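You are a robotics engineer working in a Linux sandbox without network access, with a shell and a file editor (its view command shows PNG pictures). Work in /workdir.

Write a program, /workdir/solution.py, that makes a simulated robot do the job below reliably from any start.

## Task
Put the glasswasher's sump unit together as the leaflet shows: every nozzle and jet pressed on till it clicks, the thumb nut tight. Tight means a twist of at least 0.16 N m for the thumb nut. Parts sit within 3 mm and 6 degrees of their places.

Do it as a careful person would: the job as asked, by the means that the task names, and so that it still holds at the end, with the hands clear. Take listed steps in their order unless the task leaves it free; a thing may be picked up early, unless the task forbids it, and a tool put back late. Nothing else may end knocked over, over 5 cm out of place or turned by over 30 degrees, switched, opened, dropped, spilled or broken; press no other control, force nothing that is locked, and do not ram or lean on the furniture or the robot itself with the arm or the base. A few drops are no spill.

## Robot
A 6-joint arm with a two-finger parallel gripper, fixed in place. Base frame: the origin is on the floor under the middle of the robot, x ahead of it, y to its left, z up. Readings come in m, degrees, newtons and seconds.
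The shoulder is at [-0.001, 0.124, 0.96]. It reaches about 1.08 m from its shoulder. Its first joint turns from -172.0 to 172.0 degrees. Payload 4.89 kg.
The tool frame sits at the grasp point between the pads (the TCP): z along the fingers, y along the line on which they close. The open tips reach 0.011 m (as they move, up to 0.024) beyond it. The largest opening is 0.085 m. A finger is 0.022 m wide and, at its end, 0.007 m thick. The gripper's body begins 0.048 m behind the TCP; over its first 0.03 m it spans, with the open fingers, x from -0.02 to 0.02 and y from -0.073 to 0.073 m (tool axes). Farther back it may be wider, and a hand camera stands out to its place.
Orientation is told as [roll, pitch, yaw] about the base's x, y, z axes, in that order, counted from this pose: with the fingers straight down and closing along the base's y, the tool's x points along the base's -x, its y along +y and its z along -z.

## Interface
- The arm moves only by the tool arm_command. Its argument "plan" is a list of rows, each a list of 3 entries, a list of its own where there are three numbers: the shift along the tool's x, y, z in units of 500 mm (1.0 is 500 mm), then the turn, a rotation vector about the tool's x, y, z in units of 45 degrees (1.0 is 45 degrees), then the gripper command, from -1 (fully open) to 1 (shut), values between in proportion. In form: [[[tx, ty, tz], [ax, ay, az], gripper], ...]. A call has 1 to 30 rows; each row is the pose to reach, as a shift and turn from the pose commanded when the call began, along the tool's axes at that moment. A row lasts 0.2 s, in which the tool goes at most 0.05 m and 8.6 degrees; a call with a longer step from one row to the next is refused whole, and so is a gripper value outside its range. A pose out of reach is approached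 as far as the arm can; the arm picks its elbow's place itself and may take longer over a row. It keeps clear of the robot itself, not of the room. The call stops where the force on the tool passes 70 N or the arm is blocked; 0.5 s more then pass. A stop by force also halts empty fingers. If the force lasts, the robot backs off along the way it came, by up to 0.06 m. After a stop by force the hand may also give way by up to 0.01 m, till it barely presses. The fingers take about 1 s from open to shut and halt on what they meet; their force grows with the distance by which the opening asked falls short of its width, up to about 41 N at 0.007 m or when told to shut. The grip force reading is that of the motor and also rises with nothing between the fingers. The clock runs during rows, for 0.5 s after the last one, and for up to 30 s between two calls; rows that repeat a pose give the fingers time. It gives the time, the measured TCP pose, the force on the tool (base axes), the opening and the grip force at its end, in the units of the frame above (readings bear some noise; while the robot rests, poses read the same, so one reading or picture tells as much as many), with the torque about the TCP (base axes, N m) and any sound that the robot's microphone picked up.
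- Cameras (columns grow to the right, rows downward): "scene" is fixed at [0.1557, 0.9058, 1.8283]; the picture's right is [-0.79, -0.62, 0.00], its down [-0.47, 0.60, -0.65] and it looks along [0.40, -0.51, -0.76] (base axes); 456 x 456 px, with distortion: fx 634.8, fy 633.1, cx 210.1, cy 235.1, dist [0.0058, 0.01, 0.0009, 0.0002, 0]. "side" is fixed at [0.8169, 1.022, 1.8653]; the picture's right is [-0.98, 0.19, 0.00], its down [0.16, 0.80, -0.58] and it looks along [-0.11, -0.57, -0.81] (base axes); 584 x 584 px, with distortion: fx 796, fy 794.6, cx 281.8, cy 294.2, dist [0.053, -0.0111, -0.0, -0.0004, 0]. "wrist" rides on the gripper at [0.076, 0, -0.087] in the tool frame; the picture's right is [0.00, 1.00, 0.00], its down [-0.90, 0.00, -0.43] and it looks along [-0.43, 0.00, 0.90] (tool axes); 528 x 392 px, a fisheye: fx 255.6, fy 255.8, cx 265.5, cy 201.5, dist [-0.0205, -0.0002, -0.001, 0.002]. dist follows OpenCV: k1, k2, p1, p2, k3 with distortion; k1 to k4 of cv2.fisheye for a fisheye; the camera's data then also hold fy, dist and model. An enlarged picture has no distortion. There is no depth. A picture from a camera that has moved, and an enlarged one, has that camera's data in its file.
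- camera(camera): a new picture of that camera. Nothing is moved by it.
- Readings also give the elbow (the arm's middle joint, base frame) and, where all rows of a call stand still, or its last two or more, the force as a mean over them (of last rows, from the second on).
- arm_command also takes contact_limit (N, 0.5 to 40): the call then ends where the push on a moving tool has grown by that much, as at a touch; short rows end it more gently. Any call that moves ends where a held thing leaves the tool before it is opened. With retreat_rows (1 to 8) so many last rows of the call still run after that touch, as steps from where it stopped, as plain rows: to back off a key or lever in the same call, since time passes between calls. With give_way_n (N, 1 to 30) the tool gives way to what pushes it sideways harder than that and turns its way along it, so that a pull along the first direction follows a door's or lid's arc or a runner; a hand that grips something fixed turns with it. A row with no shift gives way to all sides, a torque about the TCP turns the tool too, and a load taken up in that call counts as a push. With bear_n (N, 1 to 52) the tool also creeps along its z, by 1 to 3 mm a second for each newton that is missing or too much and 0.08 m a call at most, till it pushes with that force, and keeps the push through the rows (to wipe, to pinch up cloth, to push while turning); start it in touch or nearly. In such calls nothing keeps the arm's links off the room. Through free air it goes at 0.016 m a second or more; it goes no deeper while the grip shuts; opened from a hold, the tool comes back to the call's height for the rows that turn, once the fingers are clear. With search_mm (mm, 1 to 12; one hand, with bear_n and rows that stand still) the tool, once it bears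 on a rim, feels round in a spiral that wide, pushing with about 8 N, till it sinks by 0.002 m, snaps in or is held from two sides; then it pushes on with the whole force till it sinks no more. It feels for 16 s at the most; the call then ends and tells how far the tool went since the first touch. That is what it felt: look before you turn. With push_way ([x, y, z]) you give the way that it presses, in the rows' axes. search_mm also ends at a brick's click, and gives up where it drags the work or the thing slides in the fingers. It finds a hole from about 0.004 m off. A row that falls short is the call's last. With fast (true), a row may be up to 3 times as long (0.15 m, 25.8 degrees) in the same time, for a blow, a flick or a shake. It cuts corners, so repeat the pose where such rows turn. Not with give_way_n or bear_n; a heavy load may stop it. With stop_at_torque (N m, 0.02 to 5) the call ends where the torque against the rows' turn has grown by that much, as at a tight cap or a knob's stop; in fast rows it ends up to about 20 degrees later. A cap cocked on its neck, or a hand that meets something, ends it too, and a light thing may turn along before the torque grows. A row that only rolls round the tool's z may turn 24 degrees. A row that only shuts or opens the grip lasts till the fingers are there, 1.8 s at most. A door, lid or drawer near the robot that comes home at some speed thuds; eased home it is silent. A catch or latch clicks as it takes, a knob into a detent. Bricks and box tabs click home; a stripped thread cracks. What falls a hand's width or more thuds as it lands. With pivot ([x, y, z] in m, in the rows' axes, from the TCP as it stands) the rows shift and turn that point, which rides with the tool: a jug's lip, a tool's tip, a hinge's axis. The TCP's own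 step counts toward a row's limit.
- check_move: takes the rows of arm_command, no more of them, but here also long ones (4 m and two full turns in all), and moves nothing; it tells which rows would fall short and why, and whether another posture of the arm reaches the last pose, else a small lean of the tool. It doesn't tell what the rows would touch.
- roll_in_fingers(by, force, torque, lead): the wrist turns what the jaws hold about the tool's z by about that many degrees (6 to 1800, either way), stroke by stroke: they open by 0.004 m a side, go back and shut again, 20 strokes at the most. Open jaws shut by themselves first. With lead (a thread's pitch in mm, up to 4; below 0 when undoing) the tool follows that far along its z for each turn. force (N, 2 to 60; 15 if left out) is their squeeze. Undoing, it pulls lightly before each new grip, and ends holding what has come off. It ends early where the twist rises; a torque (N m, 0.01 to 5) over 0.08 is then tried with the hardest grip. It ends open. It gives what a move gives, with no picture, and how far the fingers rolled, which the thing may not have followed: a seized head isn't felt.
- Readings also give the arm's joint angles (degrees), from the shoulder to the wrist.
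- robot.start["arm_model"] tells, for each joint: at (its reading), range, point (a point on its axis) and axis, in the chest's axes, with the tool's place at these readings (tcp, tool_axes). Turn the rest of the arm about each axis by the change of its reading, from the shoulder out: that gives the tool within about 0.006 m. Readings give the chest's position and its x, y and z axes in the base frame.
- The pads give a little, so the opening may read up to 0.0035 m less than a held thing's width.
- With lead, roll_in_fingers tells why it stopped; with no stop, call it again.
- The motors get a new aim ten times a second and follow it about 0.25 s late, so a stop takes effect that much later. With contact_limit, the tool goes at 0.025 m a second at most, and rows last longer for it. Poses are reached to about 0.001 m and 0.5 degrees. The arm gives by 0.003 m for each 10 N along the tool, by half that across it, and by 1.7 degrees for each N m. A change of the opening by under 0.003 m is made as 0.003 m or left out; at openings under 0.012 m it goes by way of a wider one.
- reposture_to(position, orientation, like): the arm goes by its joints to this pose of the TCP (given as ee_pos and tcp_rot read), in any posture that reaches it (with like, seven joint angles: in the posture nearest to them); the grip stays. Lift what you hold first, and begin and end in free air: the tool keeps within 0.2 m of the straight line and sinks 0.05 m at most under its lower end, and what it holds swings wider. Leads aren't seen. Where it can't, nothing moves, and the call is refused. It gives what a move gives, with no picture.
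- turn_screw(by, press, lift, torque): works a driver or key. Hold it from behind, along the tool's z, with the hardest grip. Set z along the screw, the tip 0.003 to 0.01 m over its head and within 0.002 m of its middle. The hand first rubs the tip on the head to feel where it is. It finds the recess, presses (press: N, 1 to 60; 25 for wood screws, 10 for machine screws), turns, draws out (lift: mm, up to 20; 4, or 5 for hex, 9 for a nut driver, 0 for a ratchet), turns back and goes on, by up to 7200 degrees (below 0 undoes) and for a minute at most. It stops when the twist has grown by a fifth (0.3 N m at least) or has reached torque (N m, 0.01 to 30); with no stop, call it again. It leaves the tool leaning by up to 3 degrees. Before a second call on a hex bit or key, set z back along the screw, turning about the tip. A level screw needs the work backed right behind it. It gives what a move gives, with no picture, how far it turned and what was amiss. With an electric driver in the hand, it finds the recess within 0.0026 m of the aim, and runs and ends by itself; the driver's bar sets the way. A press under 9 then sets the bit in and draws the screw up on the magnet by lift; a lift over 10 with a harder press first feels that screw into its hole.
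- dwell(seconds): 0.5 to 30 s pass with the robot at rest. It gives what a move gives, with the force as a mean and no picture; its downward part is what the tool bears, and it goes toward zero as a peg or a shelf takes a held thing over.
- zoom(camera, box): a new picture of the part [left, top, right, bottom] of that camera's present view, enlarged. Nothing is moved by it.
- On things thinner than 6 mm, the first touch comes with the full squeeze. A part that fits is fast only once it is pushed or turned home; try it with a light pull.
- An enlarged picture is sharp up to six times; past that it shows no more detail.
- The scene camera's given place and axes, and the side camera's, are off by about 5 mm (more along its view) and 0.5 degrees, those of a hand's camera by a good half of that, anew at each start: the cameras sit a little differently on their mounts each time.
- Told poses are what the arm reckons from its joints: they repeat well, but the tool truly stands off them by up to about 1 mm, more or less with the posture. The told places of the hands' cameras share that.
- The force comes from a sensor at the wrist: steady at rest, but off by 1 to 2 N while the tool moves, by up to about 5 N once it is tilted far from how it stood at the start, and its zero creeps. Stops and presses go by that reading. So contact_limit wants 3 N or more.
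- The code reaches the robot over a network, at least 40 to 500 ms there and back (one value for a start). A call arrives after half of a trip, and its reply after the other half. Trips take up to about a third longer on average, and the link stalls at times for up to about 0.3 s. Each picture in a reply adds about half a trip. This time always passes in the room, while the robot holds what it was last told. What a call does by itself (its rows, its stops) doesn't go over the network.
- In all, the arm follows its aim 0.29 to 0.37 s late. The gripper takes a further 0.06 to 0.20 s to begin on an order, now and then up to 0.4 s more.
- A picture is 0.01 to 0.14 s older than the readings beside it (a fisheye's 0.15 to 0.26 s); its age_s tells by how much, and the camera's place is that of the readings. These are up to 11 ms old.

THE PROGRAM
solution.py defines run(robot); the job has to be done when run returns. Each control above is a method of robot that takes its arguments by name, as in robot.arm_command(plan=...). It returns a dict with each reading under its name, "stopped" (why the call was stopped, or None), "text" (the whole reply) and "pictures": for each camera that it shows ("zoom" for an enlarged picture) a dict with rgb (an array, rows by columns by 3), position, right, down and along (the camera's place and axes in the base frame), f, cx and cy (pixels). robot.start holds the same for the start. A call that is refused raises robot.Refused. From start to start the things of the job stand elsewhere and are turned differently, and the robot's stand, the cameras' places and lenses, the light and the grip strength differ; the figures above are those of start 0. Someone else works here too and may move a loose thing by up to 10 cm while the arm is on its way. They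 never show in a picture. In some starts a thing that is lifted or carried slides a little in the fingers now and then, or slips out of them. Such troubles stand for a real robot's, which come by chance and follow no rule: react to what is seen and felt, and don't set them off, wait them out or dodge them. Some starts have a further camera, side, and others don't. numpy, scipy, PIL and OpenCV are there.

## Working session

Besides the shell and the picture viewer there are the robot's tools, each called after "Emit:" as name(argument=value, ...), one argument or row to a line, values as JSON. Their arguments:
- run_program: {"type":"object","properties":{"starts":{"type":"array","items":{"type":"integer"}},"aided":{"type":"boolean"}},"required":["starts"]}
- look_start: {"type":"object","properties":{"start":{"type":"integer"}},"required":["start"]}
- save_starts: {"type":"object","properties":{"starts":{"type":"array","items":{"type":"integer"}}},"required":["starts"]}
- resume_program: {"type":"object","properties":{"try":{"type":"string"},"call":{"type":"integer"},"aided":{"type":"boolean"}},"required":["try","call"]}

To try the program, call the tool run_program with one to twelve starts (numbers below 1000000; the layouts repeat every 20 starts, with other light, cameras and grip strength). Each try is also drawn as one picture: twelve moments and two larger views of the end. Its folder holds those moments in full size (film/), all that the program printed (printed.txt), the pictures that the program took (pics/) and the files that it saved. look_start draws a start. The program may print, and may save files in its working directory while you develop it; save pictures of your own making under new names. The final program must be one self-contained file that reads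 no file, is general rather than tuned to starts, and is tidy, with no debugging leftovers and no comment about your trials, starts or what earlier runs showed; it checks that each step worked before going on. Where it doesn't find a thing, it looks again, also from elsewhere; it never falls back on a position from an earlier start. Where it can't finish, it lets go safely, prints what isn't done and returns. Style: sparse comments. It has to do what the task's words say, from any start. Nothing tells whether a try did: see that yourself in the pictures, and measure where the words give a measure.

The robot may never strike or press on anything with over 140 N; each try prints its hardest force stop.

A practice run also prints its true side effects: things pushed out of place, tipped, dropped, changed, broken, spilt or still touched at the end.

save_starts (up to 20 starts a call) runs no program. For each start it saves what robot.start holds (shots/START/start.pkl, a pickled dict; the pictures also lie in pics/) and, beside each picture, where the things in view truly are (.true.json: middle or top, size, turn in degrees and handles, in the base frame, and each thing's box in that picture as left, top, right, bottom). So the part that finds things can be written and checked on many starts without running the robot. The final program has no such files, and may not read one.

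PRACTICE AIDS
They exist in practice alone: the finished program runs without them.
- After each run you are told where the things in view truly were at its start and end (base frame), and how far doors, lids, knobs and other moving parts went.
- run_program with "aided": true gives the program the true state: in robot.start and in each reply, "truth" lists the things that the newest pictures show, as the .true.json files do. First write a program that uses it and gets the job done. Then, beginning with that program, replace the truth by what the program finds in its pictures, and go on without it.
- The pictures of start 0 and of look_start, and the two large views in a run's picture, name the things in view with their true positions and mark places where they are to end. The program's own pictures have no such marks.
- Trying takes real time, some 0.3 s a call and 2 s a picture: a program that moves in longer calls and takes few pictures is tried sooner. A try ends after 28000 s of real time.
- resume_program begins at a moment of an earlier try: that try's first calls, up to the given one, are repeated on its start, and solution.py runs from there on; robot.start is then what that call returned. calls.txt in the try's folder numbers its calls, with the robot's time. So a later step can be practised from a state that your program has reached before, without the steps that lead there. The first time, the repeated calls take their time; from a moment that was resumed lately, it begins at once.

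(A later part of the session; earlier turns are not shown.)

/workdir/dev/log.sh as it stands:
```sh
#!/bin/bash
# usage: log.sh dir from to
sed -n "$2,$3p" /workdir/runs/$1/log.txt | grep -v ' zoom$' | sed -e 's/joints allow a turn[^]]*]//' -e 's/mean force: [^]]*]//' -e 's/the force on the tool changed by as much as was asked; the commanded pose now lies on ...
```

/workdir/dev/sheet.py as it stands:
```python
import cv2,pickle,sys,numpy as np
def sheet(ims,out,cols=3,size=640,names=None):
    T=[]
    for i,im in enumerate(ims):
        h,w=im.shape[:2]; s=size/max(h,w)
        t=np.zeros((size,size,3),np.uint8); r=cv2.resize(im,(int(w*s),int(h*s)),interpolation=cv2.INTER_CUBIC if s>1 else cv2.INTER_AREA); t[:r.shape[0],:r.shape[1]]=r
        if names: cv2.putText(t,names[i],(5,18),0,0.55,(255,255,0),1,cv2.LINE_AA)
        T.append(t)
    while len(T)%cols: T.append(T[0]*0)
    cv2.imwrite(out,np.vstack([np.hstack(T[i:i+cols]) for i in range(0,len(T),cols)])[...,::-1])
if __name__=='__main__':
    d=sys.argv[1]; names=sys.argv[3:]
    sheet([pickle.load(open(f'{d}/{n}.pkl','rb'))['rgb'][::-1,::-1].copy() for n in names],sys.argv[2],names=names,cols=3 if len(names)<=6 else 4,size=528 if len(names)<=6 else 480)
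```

```bash
cd /workdir && dev/log.sh 008_start21 150 166; dev/log.sh 008_start21 182 197;  dev/log.sh 008_start21 213 226; dev/log.sh 008_start21 344 366 600
```

```text
# held q=0.69 at=[1.0 -0.2 27.0] d=[-0.0 -0.2 0.0] r=[-0.1 0.0 0.0]
116 mv 4 t=189 [702.1 197.6 858.0] [-0.3 -0.6 52.1] F [0.5 0.6 0.7] M [-0.06 0.06 0.0] w=19.5 | 
117 mv 15 lim=5 t=192 [702.0 198.1 849.5] [-0.3 -0.6 52.1] F [0.3 1.0 0.5] M [0.03 0.01 0.0] w=19.5 |  stopped in row 13: TOUCH
# left 4.8
118 mv 3 t=194 [702.6 197.9 849.3] [-0.2 -0.8 52.1] F [0.2 3.4 3.3] M [0.08 0.04 -0.01] w=19.5 | 
119 mv 3 t=195 [702.5 197.9 848.0] [-0.3 -0.7 52.2] F [-0.5 3.4 6.4] M [0.01 0.1 -0.03] w=19.5 | 
120 mv 3 t=196 [702.5 197.9 847.6] [-0.4 -0.8 52.2] F [0.4 2.2 7.9] M [0.0 -0.01 -0.01] w=19.5 | 
121 mv 3 t=198 [702.9 198.0 847.1] [-0.3 -0.9 52.1] F [-0.5 4.7 12.5] M [0.02 0.04 -0.02] w=19.5 | 
122 mv 3 t=199 [702.8 197.8 846.0] [-0.5 -0.8 52.1] F [-0.3 1.7 12.7] M [0.04 0.01 -0.01] w=19.5 | 
123 mv 3 t=200 [703.1 197.8 845.4] [-0.6 -0.8 52.1] F [-1.0 1.4 16.4] M [0.04 -0.02 -0.02] w=19.5 | 
124 mv 3 t=202 [703.7 198.0 841.7] [-0.6 -0.8 52.1] F [-0.6 2.2 14.1] M [-0.06 0.02 0.0] w=19.5 |  heard: snap
125 mv 3 t=203 [703.5 198.0 841.6] [-0.7 -0.8 52.2] F [0.1 2.8 16.6] M [-0.06 -0.01 0.01] w=19.5 | 
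126 mv 3 t=204 [703.6 197.9 841.9] [-0.5 -0.7 52.2] F [0.1 1.7 7.5] M [-0.01 -0.05 0.02] w=19.5 | 
127 mv 1 t=206 [703.6 197.9 842.1] [-0.4 -0.8 52.2] F [0.1 0.3 0.4] M [-0.01 -0.01 0.0] w=31.7 |  
128 mv 3 t=207 [702.8 197.5 868.2] [-0.2 -0.3 52.2] F [-0.1 0.0 -0.4] M [0.01 -0.03 -0.03] w=31.7 | 
140 mv 4 t=223 [704.6 76.5 857.2] [0.0 0.0 1.6] F [0.0 0.0 0.0] M [0.02 -0.02 -0.02] w=19.5 | 
141 mv 2 t=224 [706.0 76.0 858.0] [0.0 0.0 1.6] F [0.0 -0.4 0.0] M [0.07 -0.01 -0.01] w=19.5 | 
142 mv 15 lim=5 t=227 [706.2 76.2 849.3] [0.0 -0.1 1.6] F [-0.2 0.5 1.2] M [-0.05 -0.07 -0.01] w=19.5 |  stopped in row 14: TOUCH
# left 4.3
143 mv 3 t=228 [706.3 76.2 849.0] [0.0 -0.1 1.6] F [-0.9 0.3 3.9] M [-0.04 -0.1 0.0] w=19.5 | 
144 mv 3 t=230 [706.2 75.8 848.0] [0.1 -0.3 1.6] F [-0.7 1.2 7.5] M [0.05 -0.1 -0.01] w=19.5 | 
145 mv 3 t=231 [706.8 76.1 847.5] [0.1 -0.2 1.6] F [-1.2 0.5 9.9] M [0.02 -0.04 0.01] w=19.5 | 
146 mv 3 t=232 [707.0 76.0 847.2] [0.1 -0.4 1.7] F [-1.4 1.6 13.9] M [0.02 -0.09 0.01] w=19.5 | 
147 mv 3 t=234 [707.3 76.0 846.9] [0.1 -0.4 1.7] F [-1.6 1.4 16.1] M [0.06 -0.09 0.02] w=19.5 | 
148 mv 3 t=235 [707.8 75.9 846.2] [0.1 -0.5 1.7] F [-2.0 1.5 20.4] M [0.08 -0.06 0.02] w=19.5 | 
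149 mv 3 t=236 [707.6 76.1 845.2] [0.1 -0.6 1.6] F [-0.4 0.4 20.5] M [0.06 -0.12 -0.03] w=19.5 | 
150 mv 3 t=237 [707.7 76.0 844.9] [0.2 -0.6 1.7] F [-1.4 2.4 24.5] M [0.1 -0.1 0.02] w=19.5 | 
151 mv 4 t=239 [707.4 76.1 845.3] [0.2 -0.4 1.6] F [-1.0 1.5 10.3] M [0.07 -0.16 -0.01] w=19.5 | 
152 mv 1 t=241 [707.1 76.2 846.0] [0.2 -0.4 1.6] F [-0.9 0.0 -0.1] M [0.01 -0.15 0.0] w=31.7 |  
153 mv 3 t=242 [706.2 75.9 870.0] [0.2 -0.4 1.6] F [0.2 -0.3 -0.7] M [0.06 0.0 -0.02] w=31.7 | 
165 mv 4 t=260 [692.3 251.7 859.9] [-0.9 -25.0 2.3] F [0.2 -0.4 -0.7] M [0.07 -0.01 0.01] w=19.5 | 
166 mv 15 lim=5 t=264 [692.7 252.0 848.3] [-0.4 -25.2 2.2] F [0.4 2.9 3.1] M [0.16 0.06 0.04] w=19.5 | 
# left 1.5
167 mv 3 t=265 [692.6 251.8 847.0] [-0.4 -25.3 2.2] F [-0.1 3.1 5.1] M [0.12 0.02 0.01] w=19.5 | 
168 mv 3 t=266 [692.2 252.2 846.1] [-0.5 -25.4 2.2] F [0.5 2.0 7.0] M [0.05 0.05 -0.01] w=19.5 | 
169 mv 3 t=268 [693.3 252.2 845.5] [-0.4 -25.5 2.2] F [-0.4 2.8 8.9] M [0.13 -0.04 0.01] w=19.5 | 
170 mv 3 t=269 [693.0 252.1 845.1] [-0.5 -25.6 2.2] F [0.4 1.7 11.3] M [0.06 0.01 0.0] w=19.5 | 
171 mv 3 t=270 [693.3 252.1 844.3] [-0.3 -25.7 2.2] F [-0.1 3.4 15.4] M [0.14 0.02 0.01] w=19.5 | 
172 mv 3 t=271 [693.3 252.2 844.0] [-0.5 -25.8 2.2] F [0.0 1.6 17.9] M [0.04 -0.02 -0.01] w=19.5 | 
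173 mv 3 t=273 [693.3 252.0 842.6] [-0.5 -25.9 2.2] F [-0.2 1.0 19.4] M [0.04 -0.07 0.0] w=19.5 | 
174 mv 3 t=274 [693.7 252.1 842.2] [-0.5 -26.0 2.2] F [-0.5 0.4 21.7] M [0.08 -0.07 0.02] w=19.5 | 
175 mv 4 t=275 [693.3 252.0 842.8] [-0.5 -25.6 2.3] F [0.7 1.6 11.5] M [0.05 -0.05 0.03] w=19.5 | 
176 mv 1 t=277 [693.3 252.0 844.4] [-0.5 -25.6 2.3] F [0.3 -0.2 -0.2] M [0.03 0.02 0.0] w=31.7 |  
177 mv 3 t=279 [692.6 251.7 867.9] [-0.7 -25.2 2.4] F [0.1 -0.3 -0.5] M [0.03 -0.02 -0.01] w=31.7 | 
266 mv 2 t=405 [704.0 136.0 908.6] [0.0 -0.2 2.1] F [0.2 0.8 -0.5] M [-0.1 0.01 0.0] w=33.6 | 
267 mv 6 lim=8 t=407 [704.1 136.7 901.6] [0.1 -0.3 2.1] F [0.4 0.2 0.9] M [0.0 0.05 0.0] w=33.6 |  stopped in row 5: TOUCH
# left 10.4 -59.8
268 roll_in_fingers by=1800 force=20 torque=0.3 lead=1.5 t=476 [704.3 136.6 898.0] [-0.1 0.1 -148.1] F [0.0 0.2 0.2] M [-0.02 -0.02 0.0] w=49.3 |  fingers rolled: 1050.0 strokes: 7
269 roll_in_fingers by=1800 force=20 torque=0.3 lead=1.5 t=541 [704.8 137.0 895.4] [0.8 -0.2 -147.7] F [-0.2 0.6 0.1] M [-0.11 -0.05 0.0] w=49.3 |  fingers rolled: 900.0 strokes: 6
270 roll_in_fingers by=1800 force=20 torque=0.3 lead=1.5 t=578 [704.3 137.0 894.6] [-0.9 -0.6 -8.7] F [-0.3 0.2 0.2] M [-0.03 -0.06 0.0] w=49.3 |  fingers rolled: 206.0 strokes: 4 stopped: the twist at the wrist rose to the torque asked for
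271 mv 1 t=579 [704.3 137.0 894.6] [-0.9 -0.6 -8.7] F [0.1 0.2 0.3] M [-0.04 0.0 0.0] w=45.1 |  
272 mv 3 t=580 [704.5 136.9 922.3] [-0.9 -0.6 -8.7] F [-0.8 -0.1 -0.8] M [0.02 -0.13 -0.01] w=45.1 | 
273 mv 5 t=582 [729.5 135.2 991.9] [-0.1 -0.1 -0.2] F [-0.6 0.0 -0.3] M [0.0 -0.09 -0.01] w=45.1 | 
# arm q=0.58 at=[704.1 137.0 840.4] d=[-0.2 -0.2 -0.0] r=[0.0 -0.0 -0.1]
# ---- rinse jet
275 mv 15 t=586 [533.5 -13.2 789.3] [0.1 0.1 -19.6] F [-0.3 0.4 0.4] M [-0.06 -0.05 0.01] w=28.5 | 
# seen q=0.70 at=[532.7 -14.6 719.4] d=[-0.4 -1.3 -0.0] r=[-0.0 -0.0 0.0]
277 mv 3 t=587 [532.6 -15.1 766.4] [0.1 0.1 -20.1] F [-0.2 0.2 0.5] M [-0.03 -0.04 0.01] w=28.5 | 
278 mv 6 lim=5 t=589 [533.3 -14.8 746.6] [0.1 0.1 -20.1] F [0.3 0.3 0.0] M [-0.04 0.03 0.0] w=28.5 | 
279 mv 1 t=590 [533.3 -14.7 746.6] [0.1 0.1 -20.1] F [0.4 0.7 0.4] M [-0.1 0.03 0.01] w=14.7 |  
# held q=0.55 at=[0.3 -0.3 26.9] d=[-0.3 -0.3 -0.2] r=[-0.2 -0.4 -0.0]
281 mv 3 t=592 [533.0 -14.7 786.5] [0.1 0.1 -20.1] F [-0.2 0.2 -0.1] M [-0.02 -0.04 -0.02] w=14.7 | 
282 mv 11 t=595 [686.9 134.9 913.2] [-0.9 1.0 1.7] F [-0.5 -1.0 0.7] M [0.12 -0.09 -0.03] w=14.7 | 
# mount [0.001739802254777558 -0.0016571647283098625 0.0009256394361640921 0.005705245521340837 -0.002157254031972077 -0.005110330899181324] cpu 29
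```

```bash
cd /workdir && ls runs/008_start21/pics | grep png | tr '\n' ' ' | cut -c1-600; cat > dev/pics.py <<'E'
import sys; sys.path.insert(0,'/workdir/dev')
import glob,cv2,re
from sheet import sheet
d=sys.argv[1]; calls=[int(l.split()[0]) for l in open(f'/workdir/runs/{d}/log.txt') if re.match(r'\d+ (zoom|camera)$',l)]
fs=[f for f in sorted(glob.glob(f'/workdir/runs/{d}/pics/*.png')) if not f.split('/')[-1].startswith('000')]
m=dict(zip(calls,fs)); want=[]
for a in sys.argv[2:]:
    want+=[c for c in calls if int(a.split('-')[0])<=c<=int(a.split('-')[-1])]
n=len(want)
sheet([cv2.imread(m[c])[::-1,::-1,::-1].copy() for c in want],'/workdir/dev/a.png',min(n,3 if n<=6 else 4 if n<=12 else 6),420 if n<=6 else 340 if n<=12 else 250,[str(c) for c in want])
E
python3 dev/pics.py 008_start21 118-162
```

```text
000_scene.png 000_side.png 000_wrist.png 002_zoom.png 005_zoom.png 007_zoom.png 009_zoom.png 012_zoom.png 014_zoom.png 016_zoom.png 019_zoom.png 021_zoom.png 023_zoom.png 026_zoom.png 028_zoom.png 030_zoom.png 032_zoom.png 033_zoom.png 036_zoom.png 037_zoom.png 040_zoom.png 045_zoom.png 048_zoom.png 049_zoom.png 057_zoom.png 062_zoom.png 066_zoom.png 067_zoom.png 075_zoom.png 080_zoom.png 084_zoom.png 085_zoom.png 093_zoom.png 098_zoom.png 101_zoom.png 102_zoom.png 109_zoom.png 114_zoom.png 118_zoom.png 119_zoom.png 128_zoom.png 131_zoom.png 135_zoom.png 139_zoom.png 140_zoom.png 155_zoom.png 
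```

View /workdir/dev/a.png

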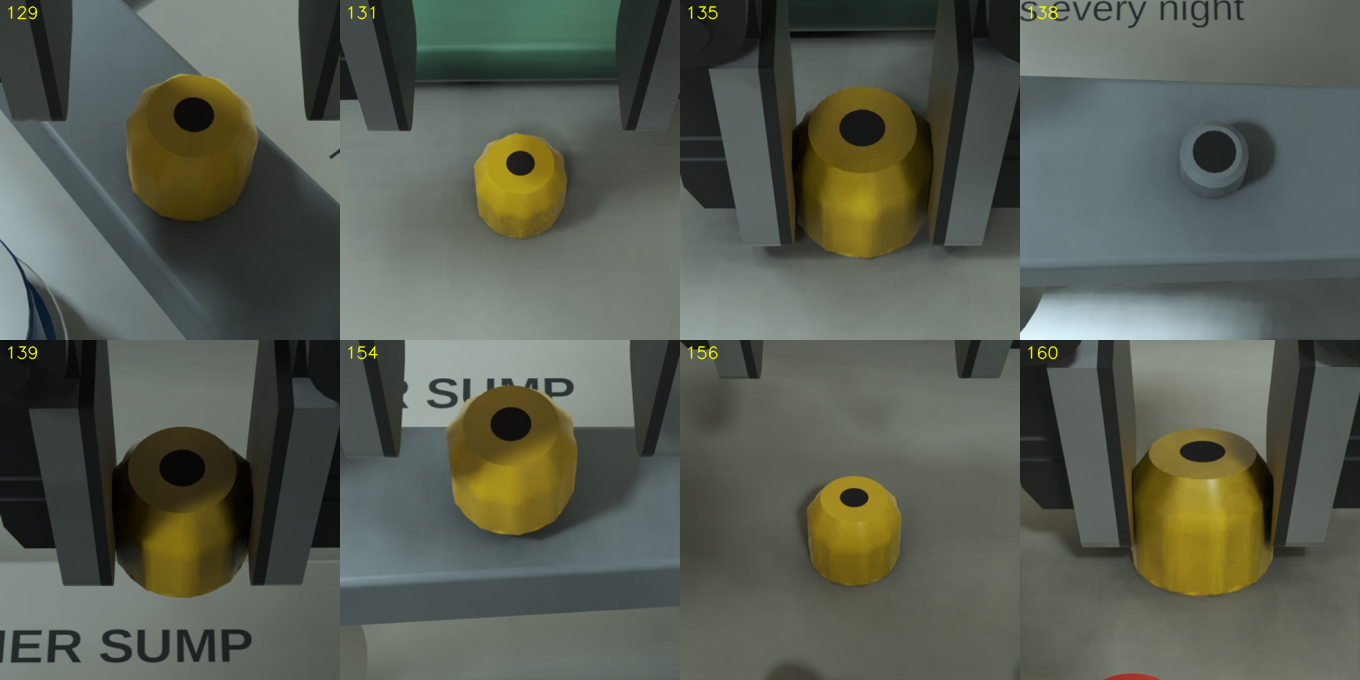

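```bash
cd /workdir && dev/log.sh 008_start21 243 258; dev/log.sh 008_start21 107 111; dev/log.sh 008_start21 127 133;  dev/log.sh 008_start21 295 302; ls -l --time-style=full-iso runs/008_start21/ runs/008_start21/pics solution.py | awk '{print $7,$9}' | sort | sed -n '5,8p;$p'; python3 dev/pics.py 008_start21 178 190 204 213 231 274
```

```text
# held q=0.78 at=[6.9 -0.3 29.0] d=[-0.5 -0.2 -0.1] r=[-0.0 0.1 0.0]
190 mv 4 t=297 [707.4 22.1 860.5] [-0.3 -18.2 -17.9] F [0.9 -0.3 0.0] M [0.04 0.11 -0.02] w=20.0 | 
191 mv 15 lim=5 t=301 [707.5 22.0 849.4] [-0.3 -18.3 -18.0] F [-0.1 0.1 4.0] M [-0.01 -0.01 0.0] w=20.0 | 
# left 2.1
192 mv 3 t=302 [708.0 22.1 848.3] [-0.2 -18.5 -18.0] F [-0.3 -0.1 7.5] M [0.06 -0.03 0.02] w=20.0 | 
193 mv 3 t=303 [708.5 22.1 847.9] [-0.2 -18.6 -18.0] F [-0.4 0.0 10.0] M [0.07 -0.06 0.01] w=20.0 | 
194 mv 3 t=304 [708.7 22.0 847.6] [-0.1 -18.7 -18.0] F [0.0 0.7 12.0] M [0.12 -0.09 0.03] w=20.0 | 
195 mv 3 t=306 [708.3 22.5 845.4] [-0.1 -18.6 -18.0] F [-1.3 0.7 13.1] M [0.1 -0.07 0.01] w=20.0 | 
196 mv 3 t=307 [707.8 22.7 841.8] [-0.1 -18.5 -17.9] F [-1.0 2.0 10.8] M [0.12 -0.01 0.05] w=20.0 | 
197 mv 3 t=308 [707.6 22.7 841.6] [-0.1 -18.6 -18.0] F [-0.2 1.1 12.8] M [0.08 -0.04 -0.02] w=20.0 | 
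198 mv 3 t=310 [708.0 22.7 841.3] [-0.1 -18.6 -18.0] F [-0.3 1.2 17.1] M [0.12 0.03 0.01] w=20.0 | 
199 mv 3 t=311 [708.0 22.5 841.2] [0.0 -18.8 -18.0] F [-0.3 1.3 21.2] M [0.16 0.05 0.0] w=20.0 | 
200 mv 4 t=312 [707.8 22.6 842.1] [-0.1 -18.5 -18.0] F [0.0 1.0 10.3] M [0.05 -0.01 -0.01] w=20.0 | 
201 mv 1 t=315 [707.3 22.5 843.5] [-0.1 -18.5 -18.0] F [0.3 -0.2 0.0] M [0.03 0.04 -0.01] w=32.0 |  
202 mv 3 t=316 [707.6 22.5 867.6] [-0.1 -18.5 -18.0] F [0.0 0.3 0.3] M [-0.04 -0.01 -0.06] w=32.0 | 
84 mv 4 t=136 [704.2 136.5 901.5] [0.0 -0.1 1.5] F [0.2 0.0 0.7] M [0.03 0.02 -0.01] w=31.7 | 
85 mv 19 lim=8 t=140 [704.7 136.8 832.5] [0.0 -0.1 1.5] F [-0.4 0.1 0.8] M [0.0 -0.09 -0.01] w=31.7 | 
# left 0.1 17.1
86 mv 1 t=142 [704.7 136.8 832.6] [0.0 -0.1 1.5] F [-0.4 -0.2 1.2] M [0.03 -0.09 0.0] w=44.5 |  
87 mv 8 t=144 [704.6 136.9 922.1] [0.0 -0.1 1.5] F [-0.2 0.3 0.0] M [-0.03 -0.05 -0.03] w=44.5 | 
98 mv 4 t=160 [705.7 136.8 914.4] [-0.8 0.7 -88.2] F [0.0 0.2 -0.6] M [-0.01 -0.03 0.0] w=40.8 | 
99 mv 2 t=161 [705.3 137.7 914.9] [-0.8 0.7 -88.2] F [0.3 0.1 -0.5] M [-0.01 0.01 0.0] w=40.8 | 
100 mv 2 t=162 [704.5 137.4 914.8] [-0.8 0.7 -88.2] F [0.2 0.6 -0.8] M [-0.07 0.01 0.0] w=40.8 | 
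101 mv 22 lim=8 t=168 [705.0 137.5 833.7] [-0.8 0.7 -88.2] F [-0.1 0.3 -0.2] M [-0.04 -0.04 0.0] w=40.8 | 
# left 0.6 -1.7
102 mv 1 t=169 [705.0 137.6 833.7] [-0.8 0.7 -88.2] F [-0.3 0.5 0.8] M [-0.06 -0.06 0.0] w=53.1 |  
103 mv 7 t=171 [704.3 137.4 922.1] [-0.6 0.7 -88.2] F [-0.6 0.6 -0.4] M [-0.08 -0.12 -0.01] w=53.1 | 
229 mv 4 t=356 [704.0 137.5 910.3] [-0.4 0.1 2.1] F [0.6 0.1 -0.4] M [-0.01 0.08 0.0] w=30.7 | 
230 mv 2 t=357 [704.0 137.8 909.3] [-0.4 0.1 2.1] F [0.6 0.0 -0.6] M [0.0 0.08 0.0] w=30.7 | 
231 mv 2 t=358 [705.1 137.5 909.7] [-0.4 0.1 2.1] F [-0.2 0.0 -0.4] M [0.0 -0.05 -0.02] w=30.7 | 
232 mv 2 t=359 [705.1 137.5 909.7] [-0.4 0.1 2.1] F [0.3 -0.1 -0.7] M [0.02 0.01 -0.01] w=30.7 | 
233 mv 12 lim=8 t=362 [704.9 137.2 867.8] [-0.3 0.0 2.1] F [-0.6 -0.5 1.9] M [0.07 -0.05 0.0] w=30.7 | 
# left 0.3 -36.1
234 mv 1 t=363 [705.0 137.2 866.8] [-0.3 0.0 2.1] F [-0.4 -0.2 0.3] M [0.03 -0.08 0.01] w=42.9 |  
235 mv 5 t=365 [704.7 137.3 922.5] [-0.3 0.0 2.1] F [0.2 0.0 -0.6] M [0.01 0.0 -0.03] w=42.9 | 
 
 
00:00:00.000000000 000_scene.json
00:00:00.000000000 000_scene.png
00:49:10.838738254 film
```

View /workdir/dev/a.png

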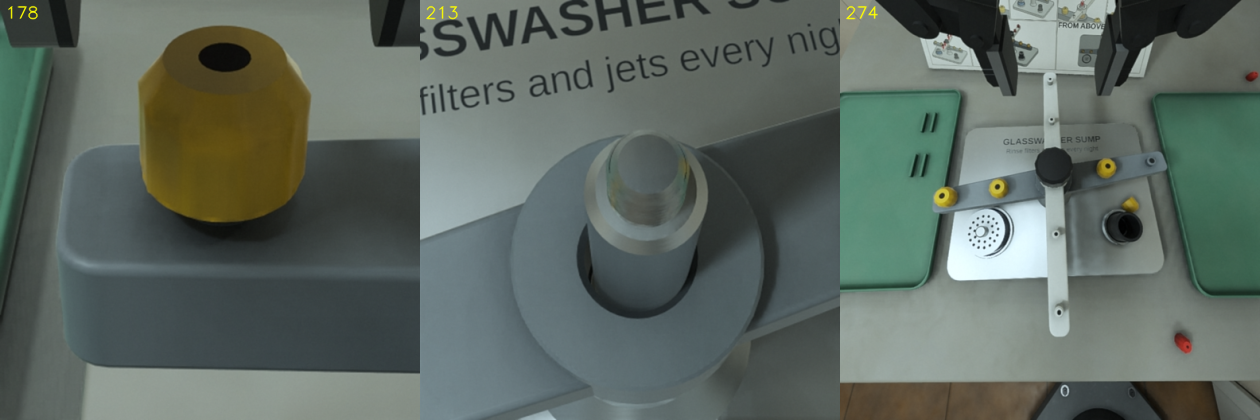

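```bash
cd /workdir; dev/log.sh 008_start21 256 272; python3 dev/pics.py 008_start21 188 189 203; ls runs/008_start21/film
```

```text
201 mv 1 t=315 [707.3 22.5 843.5] [-0.1 -18.5 -18.0] F [0.3 -0.2 0.0] M [0.03 0.04 -0.01] w=32.0 |  
202 mv 3 t=316 [707.6 22.5 867.6] [-0.1 -18.5 -18.0] F [0.0 0.3 0.3] M [-0.04 -0.01 -0.06] w=32.0 | 
# ---- spacer bush
204 mv 17 t=320 [552.6 226.4 789.5] [0.0 0.2 -0.1] F [-0.3 0.2 0.4] M [-0.02 -0.06 0.0] w=40.0 | 
# seen q=0.89 at=[552.6 225.6 719.9] d=[-0.2 -0.9 0.5] r=[0.0 -0.0 0.0]
206 mv 3 t=322 [553.4 225.1 765.5] [0.0 0.2 -0.1] F [0.6 0.3 0.2] M [-0.03 0.05 0.01] w=40.0 | 
207 mv 2 t=323 [553.0 226.1 765.5] [0.0 0.2 -0.1] F [0.0 -0.4 0.3] M [0.06 -0.03 0.01] w=40.0 | 
208 mv 6 lim=5 t=325 [552.3 225.7 746.3] [0.0 0.2 -0.1] F [0.1 -0.3 0.4] M [0.05 0.0 0.01] w=40.0 | 
209 mv 1 t=326 [552.3 225.8 746.4] [0.0 0.2 -0.1] F [-0.1 0.1 0.8] M [0.0 -0.03 0.01] w=25.9 |  
# held q=0.86 at=[0.2 0.0 26.1] d=[0.5 0.0 -0.9] r=[-0.2 0.1 -0.0]
211 mv 3 t=328 [552.0 225.8 786.8] [0.0 0.2 -0.1] F [-0.5 -0.1 -1.0] M [0.02 -0.1 -0.04] w=25.9 | 
212 mv 18 t=332 [743.8 132.1 923.7] [-0.1 0.1 -8.2] F [0.2 0.0 -0.5] M [0.01 0.02 -0.01] w=25.9 | 
# seat q=0.79 at=[704.1 136.6 719.5] d=[-0.1 -0.3 0.1] r=[0.0 -0.0 -0.0]
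00_0s.png
01_26s.png
02_63s.png
03_80s.png
04_103s.png
05_130s.png
06_167s.png
07_212s.png
08_265s.png
09_320s.png
10_400s.png
11_595s.png
```

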